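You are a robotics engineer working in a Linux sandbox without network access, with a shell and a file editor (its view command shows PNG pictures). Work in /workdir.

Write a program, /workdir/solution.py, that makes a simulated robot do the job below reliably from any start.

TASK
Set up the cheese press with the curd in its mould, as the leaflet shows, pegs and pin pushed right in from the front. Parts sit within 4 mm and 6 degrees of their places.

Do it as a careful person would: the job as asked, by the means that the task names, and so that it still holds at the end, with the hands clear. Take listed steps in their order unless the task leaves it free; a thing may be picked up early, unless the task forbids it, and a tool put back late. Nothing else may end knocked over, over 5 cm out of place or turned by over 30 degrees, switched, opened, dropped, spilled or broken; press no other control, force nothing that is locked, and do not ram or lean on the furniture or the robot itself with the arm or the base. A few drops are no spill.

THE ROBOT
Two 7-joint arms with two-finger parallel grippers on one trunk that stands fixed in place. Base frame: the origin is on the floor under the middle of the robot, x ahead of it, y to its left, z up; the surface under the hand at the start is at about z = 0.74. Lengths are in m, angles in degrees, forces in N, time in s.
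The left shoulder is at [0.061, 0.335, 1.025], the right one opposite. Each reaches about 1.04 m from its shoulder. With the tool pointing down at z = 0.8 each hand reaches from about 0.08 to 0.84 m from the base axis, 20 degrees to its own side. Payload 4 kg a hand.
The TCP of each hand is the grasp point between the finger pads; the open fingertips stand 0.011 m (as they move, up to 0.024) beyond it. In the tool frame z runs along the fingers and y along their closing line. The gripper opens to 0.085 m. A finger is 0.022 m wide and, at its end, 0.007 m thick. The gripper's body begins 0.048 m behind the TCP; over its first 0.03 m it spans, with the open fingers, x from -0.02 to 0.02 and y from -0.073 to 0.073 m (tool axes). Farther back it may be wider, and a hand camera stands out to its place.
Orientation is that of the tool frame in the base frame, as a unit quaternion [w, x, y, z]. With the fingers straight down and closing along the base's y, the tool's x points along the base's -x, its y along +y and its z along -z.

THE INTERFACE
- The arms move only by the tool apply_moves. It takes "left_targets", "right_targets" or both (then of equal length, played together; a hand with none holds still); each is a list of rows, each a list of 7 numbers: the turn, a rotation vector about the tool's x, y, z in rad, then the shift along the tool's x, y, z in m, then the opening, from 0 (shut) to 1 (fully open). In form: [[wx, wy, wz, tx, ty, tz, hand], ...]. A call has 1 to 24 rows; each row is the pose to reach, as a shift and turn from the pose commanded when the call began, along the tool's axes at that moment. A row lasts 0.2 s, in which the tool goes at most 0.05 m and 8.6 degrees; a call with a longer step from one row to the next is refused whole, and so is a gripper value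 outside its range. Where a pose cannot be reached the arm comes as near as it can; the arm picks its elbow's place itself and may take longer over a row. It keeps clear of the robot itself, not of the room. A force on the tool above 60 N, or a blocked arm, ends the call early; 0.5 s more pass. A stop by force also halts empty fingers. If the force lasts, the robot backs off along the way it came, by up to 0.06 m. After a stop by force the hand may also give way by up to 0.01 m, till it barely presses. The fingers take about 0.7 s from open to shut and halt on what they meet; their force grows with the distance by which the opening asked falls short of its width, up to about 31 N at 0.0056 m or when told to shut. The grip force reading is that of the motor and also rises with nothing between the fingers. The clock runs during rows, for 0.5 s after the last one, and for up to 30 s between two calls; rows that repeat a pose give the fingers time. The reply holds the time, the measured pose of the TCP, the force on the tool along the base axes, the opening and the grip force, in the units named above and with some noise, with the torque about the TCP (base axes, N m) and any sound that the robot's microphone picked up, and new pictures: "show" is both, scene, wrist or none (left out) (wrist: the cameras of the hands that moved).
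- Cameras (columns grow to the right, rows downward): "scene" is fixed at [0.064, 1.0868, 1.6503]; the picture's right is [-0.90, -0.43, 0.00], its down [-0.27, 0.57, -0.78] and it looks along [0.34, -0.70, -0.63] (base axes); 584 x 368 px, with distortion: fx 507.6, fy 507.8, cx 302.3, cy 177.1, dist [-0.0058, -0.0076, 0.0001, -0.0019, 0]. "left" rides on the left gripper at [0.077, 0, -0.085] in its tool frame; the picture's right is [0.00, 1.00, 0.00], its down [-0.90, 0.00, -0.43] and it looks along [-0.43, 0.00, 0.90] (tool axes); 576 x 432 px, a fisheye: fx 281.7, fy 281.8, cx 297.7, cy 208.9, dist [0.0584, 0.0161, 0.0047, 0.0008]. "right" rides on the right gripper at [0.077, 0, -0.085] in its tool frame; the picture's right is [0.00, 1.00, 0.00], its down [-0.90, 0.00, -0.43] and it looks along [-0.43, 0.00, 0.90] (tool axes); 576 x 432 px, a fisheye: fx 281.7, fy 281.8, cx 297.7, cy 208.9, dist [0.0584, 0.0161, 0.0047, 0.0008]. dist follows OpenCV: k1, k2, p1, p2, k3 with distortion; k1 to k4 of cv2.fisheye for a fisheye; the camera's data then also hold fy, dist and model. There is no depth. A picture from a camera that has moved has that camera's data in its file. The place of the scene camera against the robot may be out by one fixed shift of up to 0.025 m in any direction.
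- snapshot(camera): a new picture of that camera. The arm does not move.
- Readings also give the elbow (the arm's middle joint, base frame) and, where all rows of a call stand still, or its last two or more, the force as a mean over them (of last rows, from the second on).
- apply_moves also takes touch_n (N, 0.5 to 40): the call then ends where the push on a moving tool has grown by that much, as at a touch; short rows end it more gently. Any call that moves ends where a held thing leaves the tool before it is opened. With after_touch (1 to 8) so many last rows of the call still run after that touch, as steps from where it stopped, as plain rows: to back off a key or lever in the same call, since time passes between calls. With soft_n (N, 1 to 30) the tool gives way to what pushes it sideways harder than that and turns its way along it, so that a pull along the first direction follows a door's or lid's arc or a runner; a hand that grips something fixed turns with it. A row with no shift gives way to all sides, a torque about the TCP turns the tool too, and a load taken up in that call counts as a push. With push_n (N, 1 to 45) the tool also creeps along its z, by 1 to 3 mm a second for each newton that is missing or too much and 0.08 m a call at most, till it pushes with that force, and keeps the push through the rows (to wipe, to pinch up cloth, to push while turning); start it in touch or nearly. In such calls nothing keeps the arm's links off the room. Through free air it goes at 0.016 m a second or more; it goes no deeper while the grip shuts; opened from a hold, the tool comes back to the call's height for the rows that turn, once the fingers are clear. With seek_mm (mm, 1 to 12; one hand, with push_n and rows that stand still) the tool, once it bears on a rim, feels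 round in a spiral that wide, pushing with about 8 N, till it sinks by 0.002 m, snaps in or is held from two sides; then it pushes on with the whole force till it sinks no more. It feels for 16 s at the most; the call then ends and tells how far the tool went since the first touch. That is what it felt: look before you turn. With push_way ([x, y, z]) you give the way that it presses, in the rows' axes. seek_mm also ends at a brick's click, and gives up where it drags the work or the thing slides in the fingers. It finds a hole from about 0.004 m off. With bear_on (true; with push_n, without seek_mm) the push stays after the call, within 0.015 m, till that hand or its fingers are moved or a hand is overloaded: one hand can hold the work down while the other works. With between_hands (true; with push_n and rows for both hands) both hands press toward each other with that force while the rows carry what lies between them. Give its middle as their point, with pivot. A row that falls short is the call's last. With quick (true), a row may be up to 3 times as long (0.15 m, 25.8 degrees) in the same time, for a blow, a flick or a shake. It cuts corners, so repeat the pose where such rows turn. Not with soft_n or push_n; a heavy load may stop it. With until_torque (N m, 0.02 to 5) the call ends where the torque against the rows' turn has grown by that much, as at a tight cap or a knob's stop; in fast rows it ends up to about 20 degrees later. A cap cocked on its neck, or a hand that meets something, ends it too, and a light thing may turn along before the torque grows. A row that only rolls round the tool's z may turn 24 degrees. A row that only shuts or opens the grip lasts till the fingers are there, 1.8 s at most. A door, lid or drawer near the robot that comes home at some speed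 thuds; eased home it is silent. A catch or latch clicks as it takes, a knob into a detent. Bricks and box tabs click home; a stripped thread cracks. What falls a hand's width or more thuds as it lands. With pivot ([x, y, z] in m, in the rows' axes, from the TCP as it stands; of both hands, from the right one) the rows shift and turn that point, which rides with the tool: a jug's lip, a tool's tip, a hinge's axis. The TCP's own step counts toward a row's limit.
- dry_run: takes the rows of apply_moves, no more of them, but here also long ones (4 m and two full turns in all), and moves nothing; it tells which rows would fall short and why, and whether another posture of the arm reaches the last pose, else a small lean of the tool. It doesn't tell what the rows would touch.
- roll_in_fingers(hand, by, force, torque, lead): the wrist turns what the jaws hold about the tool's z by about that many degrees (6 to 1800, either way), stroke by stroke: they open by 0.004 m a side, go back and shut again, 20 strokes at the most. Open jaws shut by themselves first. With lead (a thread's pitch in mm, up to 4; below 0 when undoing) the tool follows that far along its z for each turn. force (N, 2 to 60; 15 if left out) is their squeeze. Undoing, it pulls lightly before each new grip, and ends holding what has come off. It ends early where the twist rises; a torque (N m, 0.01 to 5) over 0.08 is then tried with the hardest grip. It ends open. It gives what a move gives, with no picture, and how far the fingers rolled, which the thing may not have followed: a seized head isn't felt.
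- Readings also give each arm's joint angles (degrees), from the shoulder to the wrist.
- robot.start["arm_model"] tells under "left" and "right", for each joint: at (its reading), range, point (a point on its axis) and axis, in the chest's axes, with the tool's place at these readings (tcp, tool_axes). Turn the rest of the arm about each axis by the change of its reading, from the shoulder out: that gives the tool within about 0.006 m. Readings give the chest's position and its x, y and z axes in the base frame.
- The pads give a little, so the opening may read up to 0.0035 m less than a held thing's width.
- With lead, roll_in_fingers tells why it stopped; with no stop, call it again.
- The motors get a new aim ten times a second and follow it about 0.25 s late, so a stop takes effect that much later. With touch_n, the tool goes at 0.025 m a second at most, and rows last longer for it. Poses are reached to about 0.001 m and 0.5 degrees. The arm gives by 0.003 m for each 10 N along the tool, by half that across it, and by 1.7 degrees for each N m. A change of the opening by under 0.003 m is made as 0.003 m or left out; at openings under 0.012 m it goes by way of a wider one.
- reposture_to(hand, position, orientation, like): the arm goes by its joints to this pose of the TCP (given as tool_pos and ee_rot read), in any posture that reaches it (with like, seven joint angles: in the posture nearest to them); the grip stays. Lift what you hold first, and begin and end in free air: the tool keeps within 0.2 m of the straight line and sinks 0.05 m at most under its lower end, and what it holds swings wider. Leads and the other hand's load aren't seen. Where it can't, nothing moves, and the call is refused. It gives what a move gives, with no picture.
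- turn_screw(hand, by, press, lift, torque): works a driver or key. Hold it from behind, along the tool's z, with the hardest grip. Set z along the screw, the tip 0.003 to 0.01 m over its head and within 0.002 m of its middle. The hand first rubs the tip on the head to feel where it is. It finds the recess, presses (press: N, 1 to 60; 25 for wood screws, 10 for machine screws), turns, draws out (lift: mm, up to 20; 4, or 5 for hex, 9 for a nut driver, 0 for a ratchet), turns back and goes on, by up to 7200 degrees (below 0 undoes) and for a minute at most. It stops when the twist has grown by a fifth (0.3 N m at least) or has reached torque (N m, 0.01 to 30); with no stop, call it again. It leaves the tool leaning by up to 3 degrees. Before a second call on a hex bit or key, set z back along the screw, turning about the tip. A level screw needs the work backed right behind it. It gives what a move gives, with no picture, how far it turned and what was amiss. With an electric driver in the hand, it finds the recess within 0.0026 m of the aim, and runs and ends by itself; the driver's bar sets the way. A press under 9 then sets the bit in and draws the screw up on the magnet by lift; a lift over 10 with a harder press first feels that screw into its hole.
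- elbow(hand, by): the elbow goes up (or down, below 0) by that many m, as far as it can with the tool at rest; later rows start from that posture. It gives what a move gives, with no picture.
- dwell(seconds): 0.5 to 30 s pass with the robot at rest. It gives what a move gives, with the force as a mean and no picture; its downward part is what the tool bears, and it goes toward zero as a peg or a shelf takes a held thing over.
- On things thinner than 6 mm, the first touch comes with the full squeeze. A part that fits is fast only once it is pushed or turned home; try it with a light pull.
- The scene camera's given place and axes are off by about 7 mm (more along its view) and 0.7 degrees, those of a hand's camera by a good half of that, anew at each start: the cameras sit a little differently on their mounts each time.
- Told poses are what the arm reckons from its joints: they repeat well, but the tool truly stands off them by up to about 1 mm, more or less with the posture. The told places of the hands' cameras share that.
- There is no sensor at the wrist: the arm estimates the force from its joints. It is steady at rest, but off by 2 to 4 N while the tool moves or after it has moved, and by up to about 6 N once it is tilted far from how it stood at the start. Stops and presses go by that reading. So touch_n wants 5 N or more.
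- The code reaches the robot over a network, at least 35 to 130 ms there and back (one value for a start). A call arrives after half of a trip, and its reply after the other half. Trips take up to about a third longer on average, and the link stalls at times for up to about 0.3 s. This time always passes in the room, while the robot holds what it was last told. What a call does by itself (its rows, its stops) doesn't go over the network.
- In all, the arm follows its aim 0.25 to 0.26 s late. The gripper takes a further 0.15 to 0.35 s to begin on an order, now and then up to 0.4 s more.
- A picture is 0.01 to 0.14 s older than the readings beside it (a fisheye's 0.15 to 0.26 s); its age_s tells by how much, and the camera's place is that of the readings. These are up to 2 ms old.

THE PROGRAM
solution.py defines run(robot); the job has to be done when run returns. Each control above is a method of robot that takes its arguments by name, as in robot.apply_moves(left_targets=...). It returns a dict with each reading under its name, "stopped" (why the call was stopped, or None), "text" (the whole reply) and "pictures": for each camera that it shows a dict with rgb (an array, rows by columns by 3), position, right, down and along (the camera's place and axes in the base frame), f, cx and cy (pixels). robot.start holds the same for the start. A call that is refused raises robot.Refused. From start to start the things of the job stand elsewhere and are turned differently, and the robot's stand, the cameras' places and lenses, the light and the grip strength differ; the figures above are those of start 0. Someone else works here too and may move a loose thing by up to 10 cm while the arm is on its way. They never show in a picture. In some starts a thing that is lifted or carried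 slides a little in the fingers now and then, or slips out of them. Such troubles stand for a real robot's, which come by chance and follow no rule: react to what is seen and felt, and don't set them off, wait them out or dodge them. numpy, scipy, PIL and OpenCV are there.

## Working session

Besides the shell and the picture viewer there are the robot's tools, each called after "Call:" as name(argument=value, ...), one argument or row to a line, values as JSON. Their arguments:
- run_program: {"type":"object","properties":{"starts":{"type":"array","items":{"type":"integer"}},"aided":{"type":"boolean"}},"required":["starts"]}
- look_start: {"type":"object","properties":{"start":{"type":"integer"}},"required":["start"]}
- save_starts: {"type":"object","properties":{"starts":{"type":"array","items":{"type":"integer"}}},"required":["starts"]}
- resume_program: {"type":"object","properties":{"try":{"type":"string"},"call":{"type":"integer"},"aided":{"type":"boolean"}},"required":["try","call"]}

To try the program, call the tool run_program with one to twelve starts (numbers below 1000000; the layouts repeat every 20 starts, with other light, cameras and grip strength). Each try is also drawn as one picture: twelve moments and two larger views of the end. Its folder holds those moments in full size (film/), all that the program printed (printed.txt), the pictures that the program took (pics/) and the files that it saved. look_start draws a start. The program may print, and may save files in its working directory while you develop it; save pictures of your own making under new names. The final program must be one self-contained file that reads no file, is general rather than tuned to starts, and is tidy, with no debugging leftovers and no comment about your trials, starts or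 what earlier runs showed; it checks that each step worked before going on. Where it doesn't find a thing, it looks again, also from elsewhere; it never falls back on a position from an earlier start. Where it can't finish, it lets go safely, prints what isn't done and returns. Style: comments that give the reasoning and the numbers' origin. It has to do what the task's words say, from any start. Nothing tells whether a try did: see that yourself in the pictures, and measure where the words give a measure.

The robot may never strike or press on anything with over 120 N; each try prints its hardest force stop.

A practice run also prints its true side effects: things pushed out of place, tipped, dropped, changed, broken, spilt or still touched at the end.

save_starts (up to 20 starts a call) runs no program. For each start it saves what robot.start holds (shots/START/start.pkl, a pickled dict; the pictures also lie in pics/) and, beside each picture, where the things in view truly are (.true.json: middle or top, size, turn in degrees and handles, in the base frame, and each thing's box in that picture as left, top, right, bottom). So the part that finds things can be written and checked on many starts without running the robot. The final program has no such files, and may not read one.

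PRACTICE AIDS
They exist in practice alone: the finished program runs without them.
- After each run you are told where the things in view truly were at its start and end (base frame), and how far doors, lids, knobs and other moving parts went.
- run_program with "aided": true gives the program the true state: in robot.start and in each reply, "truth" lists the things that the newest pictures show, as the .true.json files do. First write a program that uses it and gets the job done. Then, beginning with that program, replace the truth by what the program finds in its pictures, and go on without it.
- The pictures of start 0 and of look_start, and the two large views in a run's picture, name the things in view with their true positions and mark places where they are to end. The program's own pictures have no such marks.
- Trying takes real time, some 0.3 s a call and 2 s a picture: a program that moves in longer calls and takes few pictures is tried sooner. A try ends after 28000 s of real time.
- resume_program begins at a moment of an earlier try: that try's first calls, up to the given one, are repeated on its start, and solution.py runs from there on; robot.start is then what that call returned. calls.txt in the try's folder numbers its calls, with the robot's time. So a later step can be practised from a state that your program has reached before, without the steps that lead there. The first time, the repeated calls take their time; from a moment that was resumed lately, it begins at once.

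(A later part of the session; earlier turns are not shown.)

Call:
run_program(
  starts=[0],
)

```text
start 0: the program ran to its end; ended at 261 s after 141 calls; force stops 0; side effects: none; picture: runs/020_start0/film.png
truly, at the start (base frame, m): cheese press frame middle [0.475, 0.019, 0.858], turned -89.0 degrees; whey cup middle [0.323, 0.235, 0.755], turned 8.0 degrees; drip pan middle [0.35, 0.38, 0.748], turned -86.0 degrees; cheese mould middle [0.621, 0.49, 0.765], turned -99.0 degrees; mould liner middle [0.58, 0.265, 0.769], turned 130.0 degrees; curd round middle [0.461, 0.533, 0.757], turned -132.0 degrees; mould follower middle [0.557, -0.198, 0.757], turned -173.0 degrees; guide bar middle [0.361, -0.341, 0.748], turned 98.0 degrees; locking peg middle [0.424, -0.178, 0.747], turned -97.0 degrees; locking peg middle [0.456, -0.222, 0.747], turned -68.0 degrees; plunger middle [0.577, -0.267, 0.781], turned -113.0 degrees; press lever middle [0.32, -0.039, 0.772], turned -96.0 degrees; pivot pin middle [0.51, -0.332, 0.747], turned -120.0 degrees; large press weight middle [0.595, -0.353, 0.748], turned 118.0 degrees; small press weight middle [0.658, -0.125, 0.747], turned -50.0 degrees; curd saucer middle [0.47, 0.305, 0.744], turned -90.0 degrees
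truly, at the end (base frame, m): cheese press frame middle [0.475, 0.019, 0.858], turned -89.0 degrees; whey cup middle [0.414, 0.073, 0.775], turned 10.0 degrees; drip pan middle [0.491, 0.074, 0.802], turned -89.0 degrees; cheese mould middle [0.506, 0.075, 0.823], turned -143.0 degrees; mould liner middle [0.505, 0.074, 0.831], turned 130.0 degrees; curd round middle [0.503, 0.074, 0.823], turned -115.0 degrees; mould follower middle [0.557, -0.198, 0.757], turned -173.0 degrees; guide bar middle [0.361, -0.341, 0.748], turned 98.0 degrees; locking peg middle [0.424, -0.178, 0.747], turned -97.0 degrees; locking peg middle [0.456, -0.222, 0.747], turned -68.0 degrees; plunger middle [0.577, -0.267, 0.781], turned -113.0 degrees; press lever middle [0.32, -0.039, 0.772], turned -96.0 degrees; pivot pin middle [0.51, -0.332, 0.747], turned -120.0 degrees; large press weight middle [0.595, -0.353, 0.748], turned 118.0 degrees; small press weight middle [0.658, -0.125, 0.747], turned -50.0 degrees; curd saucer middle [0.47, 0.305, 0.744], turned -90.0 degrees
[whey cup call 29 58s]
whey cup: right 0 0.1
  held [-0.   0.   0.1 -0.  -0.3 -0. ] 0.58
  held [ 0.1 -0.   0.  -0.   0.  -0. ] 0.58
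  whey cup: short -0.2 None [0.6 0.1 0.1]
  held [ 0.1 -0.  -0.2 -0.  -0.  -0. ] 0.59
  off its seat by [-0.4 -0.2  0.1  0.   0.1  0. ] 0.71
[drip pan call 52 105s]
drip pan: left 1 2.8
  held [-0.  -0.   0.3  0.1  0.1  0. ] 0.55
  held [-0.1  0.   0.2  0.1  0.2 -0. ] 0.6
  held [-0.   0.   0.1  0.   0.1 -0. ] 0.62
  drip pan: short -0.2 None [-1.8  3.3  2.9]
  held [-0.  -0.  -0.1 -0.2 -0.1  0.1] 0.57
  off its seat by [ 0.  -0.3  0.2 -0.2 -0.2  0.1] 0.61
[mould call 78 153s]
mould: left 0 0.9
  held [-0.   0.  -0.1  0.   0.1 -0. ] 0.68
  held [-0.  -0.   0.  -0.   0.1  0. ] 0.65
  mould: short 0.4 None [-1.7  1.3  4.5]
  held [ 0.  -0.  -0.  -0.   0.1  0. ] 0.62
  off its seat by [ 0.5 -0.4  0.1  0.1  0.   0. ] 0.66
[liner call 100 193s]
liner: left 0 1.2
  held [-0.2  0.  -0.   0.   0.   0. ] 0.65
  held [-0.   0.   0.2 -0.   0.1  0. ] 0.62
  held [-0.   0.   0.1 -0.   0.   0. ] 0.63
  liner: short -0.9 None [-0.8  2.9  0.9]
  held [ 0.  -0.   0.  -0.  -0.1  0. ] 0.54
  off its seat by [-0.2  0.1 -0.5  0.2  0.1  0. ] 0.7
[curd call 123 237s]
curd: left 0 1.0
  held [-0.3  0.1 -0.2  0.   0.1 -0. ] 0.39
  held [ 0.1  0.1 -0.1  0.1 -0.   0. ] 0.39
  curd: short 15.4 touch [-1.7  2.5  0. ]
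  held [ 17.8   0.    7.2   0.  -11.    0. ] 0.27
check_hold:1282 < insert:1319 < fit_part:1400 < _fit:1501 < run:1408 < run:1517
<run_path>.Trouble: the curd isn't in the hand
[end call 141 270s]
```

```bash
cd /workdir; ls; wc -l src/*
```

```text
base0.py
build.py
bundle.py
dev.py
ed.py
fit1.py
fit2.py
fit3.py
fit4.py
fit5.py
fit6.py
hooks
lg.py
mkresume.py
montage.py
off.py
pics
runs
sheet.py
shots
solution.py
src
start0
tmp
  252 src/a_geom.py
  222 src/b_parts.py
  254 src/c_sight.py
   97 src/d_find.py
  126 src/e_arm.py
  167 src/f_bench.py
   76 src/g_plan.py
  207 src/h_skill.py
    9 src/i_run.py
 1410 total
```

```bash
cd /workdir; cat src/a_geom.py src/b_parts.py
```

```text
import itertools
from functools import cached_property, lru_cache

import cv2
import numpy as np
from scipy.spatial.transform import Rotation

MM = 0.001
HANDS = ("left", "right")
UP = np.array([0.0, 0.0, 1.0])
TABLE_Z = 0.74


# ---------------------------------------------------------------- poses (4 x 4 matrices)

def shift(x=0.0, y=0.0, z=0.0):
    T = np.eye(4)
    T[:3, 3] = x, y, z
    return T


def spin(vector):
    T = np.eye(4)
    T[:3, :3] = cv2.Rodrigues(np.array(vector, float))[0]
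    return T


def turn(axis, degrees):
    return spin(np.radians(degrees) * np.eye(3)["xyz".index(axis)])


def inv(T):
    out = np.eye(4)
    out[:3, :3] = T[:3, :3].T
    out[:3, 3] = -T[:3, :3].T @ T[:3, 3]
    return out


def carry(T, points):
    return np.asarray(points, float) @ T[:3, :3].T + T[:3, 3]


def twist(T):
    """Shift and rotation vector of a pose, as six numbers."""
    return np.r_[T[:3, 3], Rotation.from_matrix(T[:3, :3]).as_rotvec()]


def untwist(six):
    return shift(*six[:3]) @ spin(six[3:])


def gap(A, B):
    """Distance (m) and angle (degrees) between two poses."""
    six = twist(inv(A) @ B)
    return length(six[:3]), np.degrees(length(six[3:]))


def heading(vector):
    return np.degrees(np.arctan2(vector[1], vector[0]))


def angle_between(a, b):
    return np.degrees(np.arctan2(length(np.cross(a, b)), np.dot(a, b)))


def length(v):
    return np.sqrt(np.einsum("...i,...i", v, v))


def unit(v):
    return v / np.maximum(length(v), 1e-12)[..., None]


def within(points, low, high):
    return np.logical_and.reduce([(points[..., k] > low[k]) & (points[..., k] < high[k]) for k in range(len(low))])


# ---------------------------------------------------------------- solids, given in mm

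class Box:
    """A block with edges rounded by `bevel`; `T` turns it out of the part's axes."""

    def __init__(self, x, y, z, foot=True, bevel=0.0, T=np.eye(4)):
        self.lo, self.hi = np.sort(np.array([x, y, z], float), axis=1).T * MM
        self.foot, self.bevel, self.T, self.back = foot, bevel * MM, T, inv(T)
        self.corners = carry(T, list(itertools.product(*zip(self.lo, self.hi))))

    @cached_property
    def edges(self):
        """Edge samples, their tangents, and the normals of the two faces that meet there."""
        found, axes = [], np.eye(3)
        for along in range(3):
            a, b = (along + 1) % 3, (along + 2) % 3
            for s, t in itertools.product((-1, 1), repeat=2):
                middle = (self.lo + self.hi + (s * axes[a] + t * axes[b]) * (self.hi - self.lo)) / 2
                half = axes[along] * (self.hi - self.lo) / 2
                # Where wood stands on wood, the crease shows only as a soft shadow.
                if self.foot or middle[2] > self.lo[2] + 0.1 * MM:
                    points, tangents = segment(middle - half, middle + half)
                    found.append((points, tangents, 0 * points + s * axes[a], 0 * points + t * axes[b]))
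        return [np.vstack(column) for column in zip(*found)]

    def outline(self, eye):
        points, tangents, one, two = self.edges
        # A rounded edge shows where the line of sight grazes it, or else at its middle.
        a, b = [((carry(self.back, eye) - points) * normal).sum(axis=1, keepdims=True) for normal in (one, two)]
        outward = unit(np.where(a * b < 0, abs(b) * one + abs(a) * two, one + two))
        return carry(self.T, points + self.bevel * (outward - one - two)), tangents @ self.T[:3, :3].T

    def skin(self, spacing):
        ticks = [np.linspace(a, b, int((b - a) / spacing) + 2) for a, b in zip(self.lo, self.hi)]
        points = np.stack(np.meshgrid(*ticks), axis=-1).reshape(-1, 3)
        return carry(self.T, points[((points == self.lo) | (points == self.hi)).any(axis=1)])

    def hit(self, eye, rays):
        """The share of each ray after which it enters the solid; inf where it misses."""
        eye, rays = carry(self.back, eye), self.back[:3, :3] @ rays.T + 1e-12
        inset = 0.3 * self.bevel                       # keeps the corners inside the rounding
        a, b = (self.lo + inset - eye)[:, None] / rays, (self.hi - inset - eye)[:, None] / rays
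        near, far = np.minimum(a, b).max(axis=0), np.maximum(a, b).min(axis=0)
        return np.where((near < far) & (far > 0), near, np.inf)

    def distance(self, points):
        points = carry(self.back, points)
        return length(np.maximum(np.maximum(self.lo - points, points - self.hi), 0))


class Lathe:
    """A turned solid. A profile point is (radius, height), plus 0 if no edge shows there."""

    def __init__(self, profile, at=(0, 0, 0), axis="z", squash=1.0):
        aligned = {"x": turn("y", 90), "y": turn("x", -90), "z": np.eye(4)}[axis]
        self.T = shift(*np.array(at) * MM) @ aligned @ np.diag([1, squash, 1, 1])
        self.back = np.linalg.inv(self.T)
        self.profile = np.array([p[:2] for p in profile], float) * MM
        self.rims = [circle(p[0] * MM, p[1] * MM) for p in profile if p[0] > 0 and len(p) == 2]
        self.corners = carry(self.T, np.vstack([circle(r, z, 16)[0] for r, z in self.profile]))

    def outline(self, eye):
        eye = carry(self.back, eye)
        found = list(self.rims)
        for (r0, z0), (r1, z1) in zip(self.profile, self.profile[1:]):
            if z1 - z0 > 2.5 * MM:                     # an outer wall: add its two grazing lines
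                cosine = (r0 + (r1 - r0) / (z1 - z0) * (eye[2] - z0)) / max(np.hypot(*eye[:2]), 1e-9)
                for side in (-1, 1) if abs(cosine) < 1 else ():
                    a = np.arctan2(eye[1], eye[0]) + side * np.arccos(cosine)
                    out = np.array([np.cos(a), np.sin(a), 0])
                    found.append(segment(out * r0 + UP * z0, out * r1 + UP * z1))
        points, tangents = joined(found)
        return carry(self.T, points), tangents @ self.T[:3, :3].T

    def skin(self, spacing):
        rings = [circle(r, z, int(2 * np.pi * r / spacing) + 1)[0]
                 for a, b in zip(self.profile, self.profile[1:])
                 for r, z in np.linspace(a, b, int(length(b - a) / spacing) + 2)]
        return carry(self.T, np.vstack(rings))

    def hit(self, eye, rays):
        o, d = carry(self.back, eye), rays @ self.back[:3, :3].T
        best = np.full(len(d), np.inf)
        with np.errstate(all="ignore"):
            for (r0, z0), (r1, z1) in zip(self.profile, self.profile[1:]):
                if abs(z1 - z0) < 1e-6:
                    t = (z0 - o[2]) / d[:, 2]
                    r = np.hypot(o[0] + t * d[:, 0], o[1] + t * d[:, 1])
                    best = np.where((t > 0) & (t < best) & ((r - r0) * (r - r1) < 0), t, best)
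                    continue
                slope = (r1 - r0) / (z1 - z0)
                r = r0 + slope * (o[2] - z0)
                a = d[:, 0] ** 2 + d[:, 1] ** 2 - (slope * d[:, 2]) ** 2
                b = o[0] * d[:, 0] + o[1] * d[:, 1] - r * slope * d[:, 2]
                root = np.sqrt(b * b - a * (o[0] ** 2 + o[1] ** 2 - r * r))
                for t in ((-b - root) / a, (-b + root) / a):
                    z = o[2] + t * d[:, 2]
                    best = np.where((t > 0) & (t < best) & ((z - z0) * (z - z1) < 0), t, best)
        return best

    def distance(self, points):
        q = carry(self.back, points)
        q = np.c_[np.hypot(q[:, 0], q[:, 1]), q[:, 2]][:, None]
        a, b = self.profile[:-1], self.profile[1:]
        share = np.clip(((q - a) * (b - a)).sum(-1) / np.maximum(((b - a) ** 2).sum(-1), 1e-12), 0, 1)
        nearest = length(q - a - share[..., None] * (b - a)).min(axis=1)
        with np.errstate(all="ignore"):
            r = a[:, 0] + (q[..., 1] - a[:, 1]) * (b - a)[:, 0] / (b - a)[:, 1]
        crossings = (((a[:, 1] > q[..., 1]) != (b[:, 1] > q[..., 1])) & (r > q[..., 0])).sum(axis=1)
        return np.where(crossings % 2, 0, nearest)


def joined(edges):
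    """Several runs of edge samples (points, tangents) as one."""
    return tuple(np.vstack([np.zeros((0, 3))] + [edge[k] for edge in edges]) for k in (0, 1))


def segment(a, b):
    """Edge samples: about one per 2 mm on short edges, sparser on long ones, none in the corners."""
    n = int(min(length(b - a) / (2 * MM), 2.5 * np.sqrt(length(b - a) / MM)))
    share = (np.arange(n)[:, None] + 1) / (n + 1)
    return a + share * (b - a), np.tile(unit(b - a), (n, 1))


def circle(radius, z, n=None):
    a = np.linspace(0, 2 * np.pi, n or int(np.clip(radius / MM * 2.5, 16, 72)), endpoint=False)
    return (np.c_[radius * np.cos(a), radius * np.sin(a), z + 0 * a],
            np.c_[-np.sin(a), np.cos(a), 0 * a])


def round_hole(radius, at, axis="z"):
    """The rim of a hole, as an edge drawn on a solid's face."""
    return Lathe([(radius, 0)], at, axis).outline(np.zeros(3))


def square_hole(half, at):
    corners = (np.array([(1, 1, 0), (-1, 1, 0), (-1, -1, 0), (1, -1, 0)]) * half + at) * MM
    return joined([segment(corners[k - 1], corners[k]) for k in range(4)])


class Shape:
    """Solids, plus edges that are only drawn on their faces."""

    def __init__(self, solids, marks=()):
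        self.solids, self.marks = solids, list(marks)
        self.corners = np.vstack([s.corners for s in solids])
        self.lo, self.hi = self.corners.min(axis=0), self.corners.max(axis=0)
        self.middle = (self.lo + self.hi) / 2
        self.radius = length(self.corners - self.middle).max() + MM

    @cached_property
    def skin(self):
        return np.vstack([s.skin(max(4 * MM, self.radius / 45)) for s in self.solids])

    def outline(self, eye):
        return joined([s.outline(eye) for s in self.solids] + self.marks)

    def hit(self, eye, rays):
        near = length(self.middle - eye) ** 2 - (unit(rays) @ (self.middle - eye)) ** 2 < self.radius ** 2
        share = np.full(len(rays), np.inf)
        if near.any():
            rays = rays[near]
            share[near] = np.min([s.hit(eye, rays) for s in self.solids], axis=0)
        return share

    def hides(self, eye, points):
        rays = points - eye
        return self.hit(eye, rays) < 1 - 0.6 * MM / length(rays)

    def distances(self, points, limit):
        """The distance of each point from the shape, up to `limit`."""
        near, result = within(points, self.lo - limit, self.hi + limit), np.full(len(points), limit)
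        if near.any():
            result[near] = np.min([s.distance(points[near]) for s in self.solids], axis=0).clip(0, limit)
        return result


# ---------------------------------------------------------------- the hand

DOWN = turn("y", 180)                          # fingers straight down, camera toward the robot
MOUNT = shift(0.077, 0, -0.085) @ turn("y", -25.5) @ turn("z", 90)    # the camera in the tool frame
OPEN = 85.0                                    # mm
PAD = 11.0                                     # half a finger's width, mm


def tip_reach(width):
    """How far the fingertips stand beyond the TCP (mm): they swing on links of 57.5 mm."""
    return 10.8 + np.sqrt(57.5 ** 2 - (37 - (OPEN - width) / 2) ** 2) - 44


def link(start, end, half_width, half_thickness):
    """A bar of the finger linkage between two points (y, z) of the tool frame."""
    dy, dz = np.subtract(end, start)
    T = shift(0, *np.array(start) * MM) @ turn("x", np.degrees(np.arctan2(dz, dy)))
    return Box((-half_width, half_width), (-3, np.hypot(dy, dz) + 3), (-half_thickness, half_thickness), T=T)


@lru_cache(maxsize=None)
def hand_shapes(width, grown=0.0):
    """The fingertips and the rest of the hand at an opening (mm), as measured in pictures of
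    one hand taken by the other. A `grown` hand is the one that its own camera sees."""
    y, tip, g = width / 2, tip_reach(width), grown
    knuckle = np.interp(width, (0, OPEN), (55, 62)), np.interp(width, (0, OPEN), (-62, -88))
    tips, rest = [], [Box((-19 - g, 19 + g), (-20, 20), (-100, -47 + g)),         # palm
                      Box((-19, 19), (-40, 40), (-100, -65))]
    if not grown:
        rest += [Lathe([(0, -360), (52, -360), (52, -260), (39, -150), (38, -97), (0, -97)]),    # wrist
                 Box((-55, -30), (-19, 19), (-121, -80)),                         # cable housing
                 Box((35, 81), (-47, 47), (-160, -134)),                          # the arm's sensor head
                 Box((38, 99), (-16, 16), (-122, -80))]                           # camera and bracket
    for s in (-1, 1):
        tips += [Box((-PAD - g, PAD + g), (s * (y - g / 2), s * (y + 7 + g)), (tip - 38, tip + g)),
                 Box((-8 - g, 8 + g), (s * (y + 6), s * (y + 11.5 + g)), (tip - 38, tip - 7 + g))]
        rest += [Box((-14 - g, 14 + g), (s * (y + 2 - g), s * (y + 32 + g)), (tip - 52, tip - 37 + g)),
                 link((s * (y + 25), tip - 46), (s * knuckle[0], knuckle[1]), 14 + g, 7 + g),
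                 link((s * knuckle[0], knuckle[1]), (s * 30, -84), 14, 7),
                 link((s * (y + 8), tip - 45), (s * 13, -76), 19.5 + g, 6.5 + g)]
    return Shape(tips), Shape(rest)


# The open finger pads: a target for the camera that is fixed in the tool frame.
PADS = Shape([Box((-10.9, 10.9), (s * 42.57, s * 49.15), (-26.3, 10.9)) for s in (-1, 1)])


class Grasp:
    """The hand's pose in a part's frame, closing along the part's y.

    (x, z) is the middle of the fingertips' lowest line, in mm. With `lean` the wrist
    moves toward -x; the camera is on the -x side, or with `flip` on the +x side."""

    def __init__(self, width, x, z, lean=0, flip=False, base=np.eye(4), cost=0.0):
        lifted = z + PAD * abs(np.sin(np.radians(lean)))
        self.T = (base @ shift(x * MM, 0, lifted * MM) @ turn("y", -lean) @ turn("z", 180 * flip)
                  @ DOWN @ shift(z=-tip_reach(width) * MM))
        self.width, self.cost = width, cost + abs(lean) / 25


def round_grasps(width, z, base=np.eye(4)):
    """Across a round part. A leaning pad is moved on, so that its low corner stays near the part."""
    return [Grasp(width, 5 if lean else 0, z, lean, flip, base)
            for lean, flip in ((0, False), (18, False), (18, True), (35, True))]


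# ---------------------------------------------------------------- the press and its parts
# All sizes are in mm and were measured by fitting these shapes to close-up pictures.
# In the frame's axes x runs to the right (seen from the front), y to the back and z up
# from the table, with the origin under the middle of the base.

MID_X, MID_Y = -55.05, 32.65                   # the middle of the platform
POSTS = MID_X - 75, MID_X + 75                 # the tall post and the short one
BASE_Z, PLATFORM_Z, SHOULDER_Z, PEG_Z, PIN_Z = 18.8, 52.6, 159.5, 179.7, 221.9
SPIKE_X = 270.0                                # from the lever's pivot to the spike for the weights


def frame_shape():
    solids = [Box((-164.8, 164.8), (-97.35, 97.35), (0, BASE_Z), True, 1.6),
              Box((MID_X - 57.7, MID_X + 57.7), (MID_Y - 58, MID_Y + 58), (BASE_Z, PLATFORM_Z), False, 0.5),
              Lathe([(28.75, BASE_Z, 0), (28.75, 24.7), (23.4, 24.7), (23.4, BASE_Z, 0)], (MID_X, -59.1, 0))]
    marks, cleat = [], ((PLATFORM_Z, 58.1), False, 0.75)
    for s, x, top, holes in ((-1, POSTS[0], 236, (PEG_Z, PIN_Z)), (1, POSTS[1], 208.7, (PEG_Z,))):
        # A post, its tenon, and the flat of the tenon's chamfered top.
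        for half_x, half_y, z, bevel in ((13.15, 17, (BASE_Z, SHOULDER_Z), 2.4), (7, 7, (SHOULDER_Z, top - 4.4), 0.3),
                                         (4.1, 4.1, (top - 0.5, top), 0)):
            solids.append(Box((x - half_x, x + half_x), (MID_Y - half_y, MID_Y + half_y), z, False, bevel))
        solids.append(Box((MID_X + s * 50.35, MID_X + s * 57.2), (MID_Y - 30.15, MID_Y + 30.15), *cleat))
        for t in (-1, 1):
            solids.append(Box((MID_X + s * 20.5, MID_X + s * 44.55), (MID_Y + t * 50.35, MID_Y + t * 57.2), *cleat))
            marks += [round_hole(3.4, (x, MID_Y + t * 7, z), "y") for z in holes]
    return Shape(solids, marks)


def pot_shape(foot, rim, bore, height, floor, floor_z):
    return Shape([Lathe([(0, 0), (foot, 0), (rim, height), (bore, height), (floor, floor_z), (0, floor_z)])])


def pan_shape():
    out, inner, wall = 48.8, 45.9, (3.2, 16)
    solids = [Box((-out, out), (-out, out), (0, 3.2)), Box((-out, out), (inner, out), wall, False)]
    for s in (-1, 1):
        solids += [Box((s * inner, s * out), (-out, out), wall, False),
                   Box((s * 6.8, s * out), (-out, -inner), wall, False),
                   Box((s * 6.8, s * 8.7), (-77.4, -out), (0, 8.8))]            # the spout's cheeks
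        solids += [Lathe([(3, 3.2), (1.5, 9, 0), (0, 9)], (s * 29.2, t * 29.2, 0)) for t in (-1, 1)]
    return Shape(solids)


def curd_shape(width=53.2):
    """The curd is soft: the fingers flatten all of it to their opening."""
    return Shape([Lathe([(0, 0), (24, 0, 0), (26.6, 4.5), (26.6, 28, 0), (25.7, 32), (0, 33.5)], squash=width / 53.2)])


def peg_shape(head, half, radius, length):
    """Along x, with the origin where the shaft leaves the head."""
    return Shape([Box((-head, 0), (-half, half), (-half, half)),
                  Lathe([(radius, 0, 0), (radius, length - 3, 0), (1.1, length), (0, length)], axis="x")])


def lever_shape():
    """Along x, with the origin under the pivot."""
    solids = [Box((15.5, 292), (-7.5, 7.5), (0, 19)),
              Lathe([(0, 19), (14.9, 19), (14.9, 22.3), (3.1, 22.3, 0), (3.1, 60, 0), (1.5, 63.5), (0, 63.5)],
                    (SPIKE_X, 0, 0))]
    solids += [Box((-13, 41), (s * 7.5, s * 13.6), (0, 19)) for s in (-1, 1)]
    return Shape(solids, [round_hole(3.45, (0, y, 9.7), "y") for y in (-13.6, -7.5, 7.5, 13.6)])


def weight_shape(radius, height):
    return Shape([Lathe([(4.1, 0, 0), (radius, 0), (radius, height), (4.1, height), (4.1, 0, 0)])])


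def at(x=0.0, y=0.0, z=0.0):
    return shift(x * MM, y * MM, z * MM)


class Kind:
    """What is known of a part beforehand.

    `seat` is its pose in the frame of the part it goes `on`; it gets there along `way`
    (in its own axes) from `travel` mm off. `alike` lists the turns that leave it the same,
    `rests` the ways in which it can lie on the table."""

    def __init__(self, name, shape, colour, on=None, seat=None, travel=0, grasps=(), alike=(np.eye(4),),
                 rests=(np.eye(4),), way=(0, 0, -1), drop=0.0, yaws=(0, 360)):
        self.name, self.shape, self.colour, self.on, self.seat = name, shape, colour, on, seat
        self.travel, self.grasps, self.alike, self.way = travel, grasps, alike, np.array(way, float)
        self.rests = [shift(z=-carry(T, shape.corners)[:, 2].min()) @ T for T in rests]
        self.drop, self.yaws = drop, yaws
        self.round = alike is ROUND


# Colours are ranges of lightness, redness, yellowness and contrast: see View.tints.
ANY, NEUTRAL = (-9, 9), (-0.05, 0.08)
WOOD = (-0.8, 0.6), (0.11, 0.28), (0.16, 0.4), ANY
BRASS = ANY, (0.06, 0.4), (0.38, 9), ANY
YELLOW = ANY, (0.08, 0.4), (0.6, 9), ANY
CREAM = (-0.35, 9), (-0.02, 0.115), (0.14, 0.4), ANY
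BROWN = (-1.3, -0.22), (0.08, 0.4), (0.02, 0.24), ANY
BLUE = ANY, (-9, 0), (-9, -0.11), ANY
RED = ANY, (0.45, 9), ANY, ANY
GREEN = ANY, (-9, -0.08), (0.07, 9), ANY
BLACK = (-9, -0.45), NEUTRAL, NEUTRAL, ANY
WHITE = (0.1, 9), NEUTRAL, (-0.03, 0.11), (0.04, 9)    # unlike the wall, it has detail
STEEL = ANY, NEUTRAL, NEUTRAL, (0.06, 9)       # as grey as the table: only its edges show

ROUND = [turn("z", a) for a in range(0, 360, 15)]
SQUARE = [turn("x", a) for a in range(0, 360, 90)]
BOTH_WAYS = (False, True)

# The pads stay 2.5 mm behind the head's face, so that the head, not a finger, meets the wood.
PEG_GRASPS = [Grasp(14, -2.5 - PAD * np.cos(np.radians(lean)), -5, lean, flip, cost=cost)
              for lean, flip, cost in ((0, False, 0.9), (15, False, 0), (30, False, 0),
                                       (30, True, 0.8), (45, True, 0.8), (60, True, 0.8))]
PEG_SHAPE = peg_shape(19.4, 6.8, 2.85, 36.4)

FRAME = Kind("frame", frame_shape(), WOOD)
CUP = Kind("whey cup", pot_shape(21.8, 25.7, 22.7, 31, 19.5, 3.9), BLUE, "frame", at(MID_X, -59.1, 19.8), 14,
           round_grasps(51.5, 15), ROUND)
# Too wide for the jaws, the pan is taken by its back wall, between the two cleats there.
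PAN = Kind("drip pan", pan_shape(), STEEL, "frame", at(MID_X, MID_Y, 53.4), 13,
           [Grasp(3, 0, 5, lean, flip, at(y=47.4)) for lean in (0, -18, 18) for flip in BOTH_WAYS])
MOULD = Kind("mould", pot_shape(34.7, 37.7, 34.2, 50, 31.4, 5), WHITE, "drip pan", at(z=4), 20,
             round_grasps(75.5, 30), ROUND)
LINER = Kind("liner", pot_shape(30.2, 33.9, 30.7, 58, 28.4, 3.5), YELLOW, "mould", at(z=4.3), 53,
             round_grasps(68, 48), ROUND)
# The fingers don't fit between curd and liner: they stop at the rim and the curd sinks the rest.
CURD = Kind("curd", curd_shape(), CREAM, "liner", at(z=3.3), 62, round_grasps(53, 22.5), ROUND, drop=36.5)
FOLLOWER = Kind("follower", Shape([Lathe([(0, 0), (27.7, 0), (27.7, 6.3), (13.05, 6.3, 0), (13.05, 33.3),
                                          (11, 33.3), (10, 24, 0), (0, 24)])]), RED,
                "liner", at(z=37.3), 28, round_grasps(26, 22), ROUND)
BAR = Kind("guide bar", Shape([Box((-96.7, 96.7), (-16.95, 16.95), (-8, 8))],
                              [hole for z in (-8, 8) for hole in (round_hole(8.65, (0, 0, z)),
                                                                  square_hole(7.6, (-75, 0, z)),
                                                                  square_hole(7.6, (75, 0, z)))]), WOOD,
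           "frame", at(MID_X, MID_Y, SHOULDER_Z + 8), 84,
           [Grasp(34, 0, -5.5, lean) for lean in (0, -18, 18, -35)],
           [turn("z", a) @ turn("x", b) for a in (0, 180) for b in (0, 180)])
# A peg is home when its head meets the guide bar's front.
PEGS = [Kind(name, PEG_SHAPE, BROWN, "frame", at(x, MID_Y - 17.2, PEG_Z) @ turn("z", 90), 34,
             PEG_GRASPS, SQUARE, way=(1, 0, 0)) for name, x in zip(("left peg", "right peg"), POSTS)]
PLUNGER = Kind("plunger", Shape([Lathe([(0, 0), (6.6, 0), (8, 2.3, 0), (8, 69.4, 0), (14.95, 69.4), (14.95, 82),
                                        (0, 82)])]), WOOD,
               "guide bar", at(z=-40), 55, round_grasps(30, 66), ROUND, [turn("x", 180)])
# It stands on its head, so one hand lifts it by the shaft and passes it to the other.
SHAFT_GRASPS = [Grasp(16, 0, -22, lean, flip, turn("x", 180)) for lean, flip in ((0, False), (18, False), (18, True))]
LEVER = Kind("lever", lever_shape(), WOOD, "frame", at(POSTS[0], MID_Y, PIN_Z - 9.7), 30,
             [Grasp(15, 105, 3, lean, flip, cost=1.5 * flip) for lean in (0, -18, 18, -35) for flip in BOTH_WAYS])
PIN = Kind("pivot pin", peg_shape(20.1, 6.6, 2.35, 38.5), BRASS, "frame",
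           at(POSTS[0], MID_Y - 13.9, PIN_Z) @ turn("z", 90), 46, PEG_GRASPS, SQUARE, way=(1, 0, 0))
LARGE = Kind("large weight", weight_shape(23.6, 15.5), BLACK, "lever", at(SPIKE_X, 0, 22.3), 48,
             round_grasps(47.5, 2.5), ROUND)
SMALL = Kind("small weight", weight_shape(16.6, 13.5), BRASS, "lever", at(SPIKE_X, 0, 38.3), 32,
             round_grasps(33.5, 2.5), ROUND)
STEPS = [CUP, PAN, MOULD, LINER, CURD, FOLLOWER, BAR, *PEGS, PLUNGER, LEVER, PIN, LARGE, SMALL]

# Things that are only in the way. The leaflet, an A3 sheet, faces the robot and leans back by 27 degrees.
SAUCER = Kind("saucer", Shape([Lathe([(0, 0), (30, 0, 0), (42.7, 8.5), (30, 4, 0), (0, 4)])]), GREEN, alike=ROUND)
LEAFLET = Kind("leaflet", Shape([Box((-210, 210), (0, 2), (0, 297), T=turn("x", -27))]), WHITE, yaws=(-130, -45))
```

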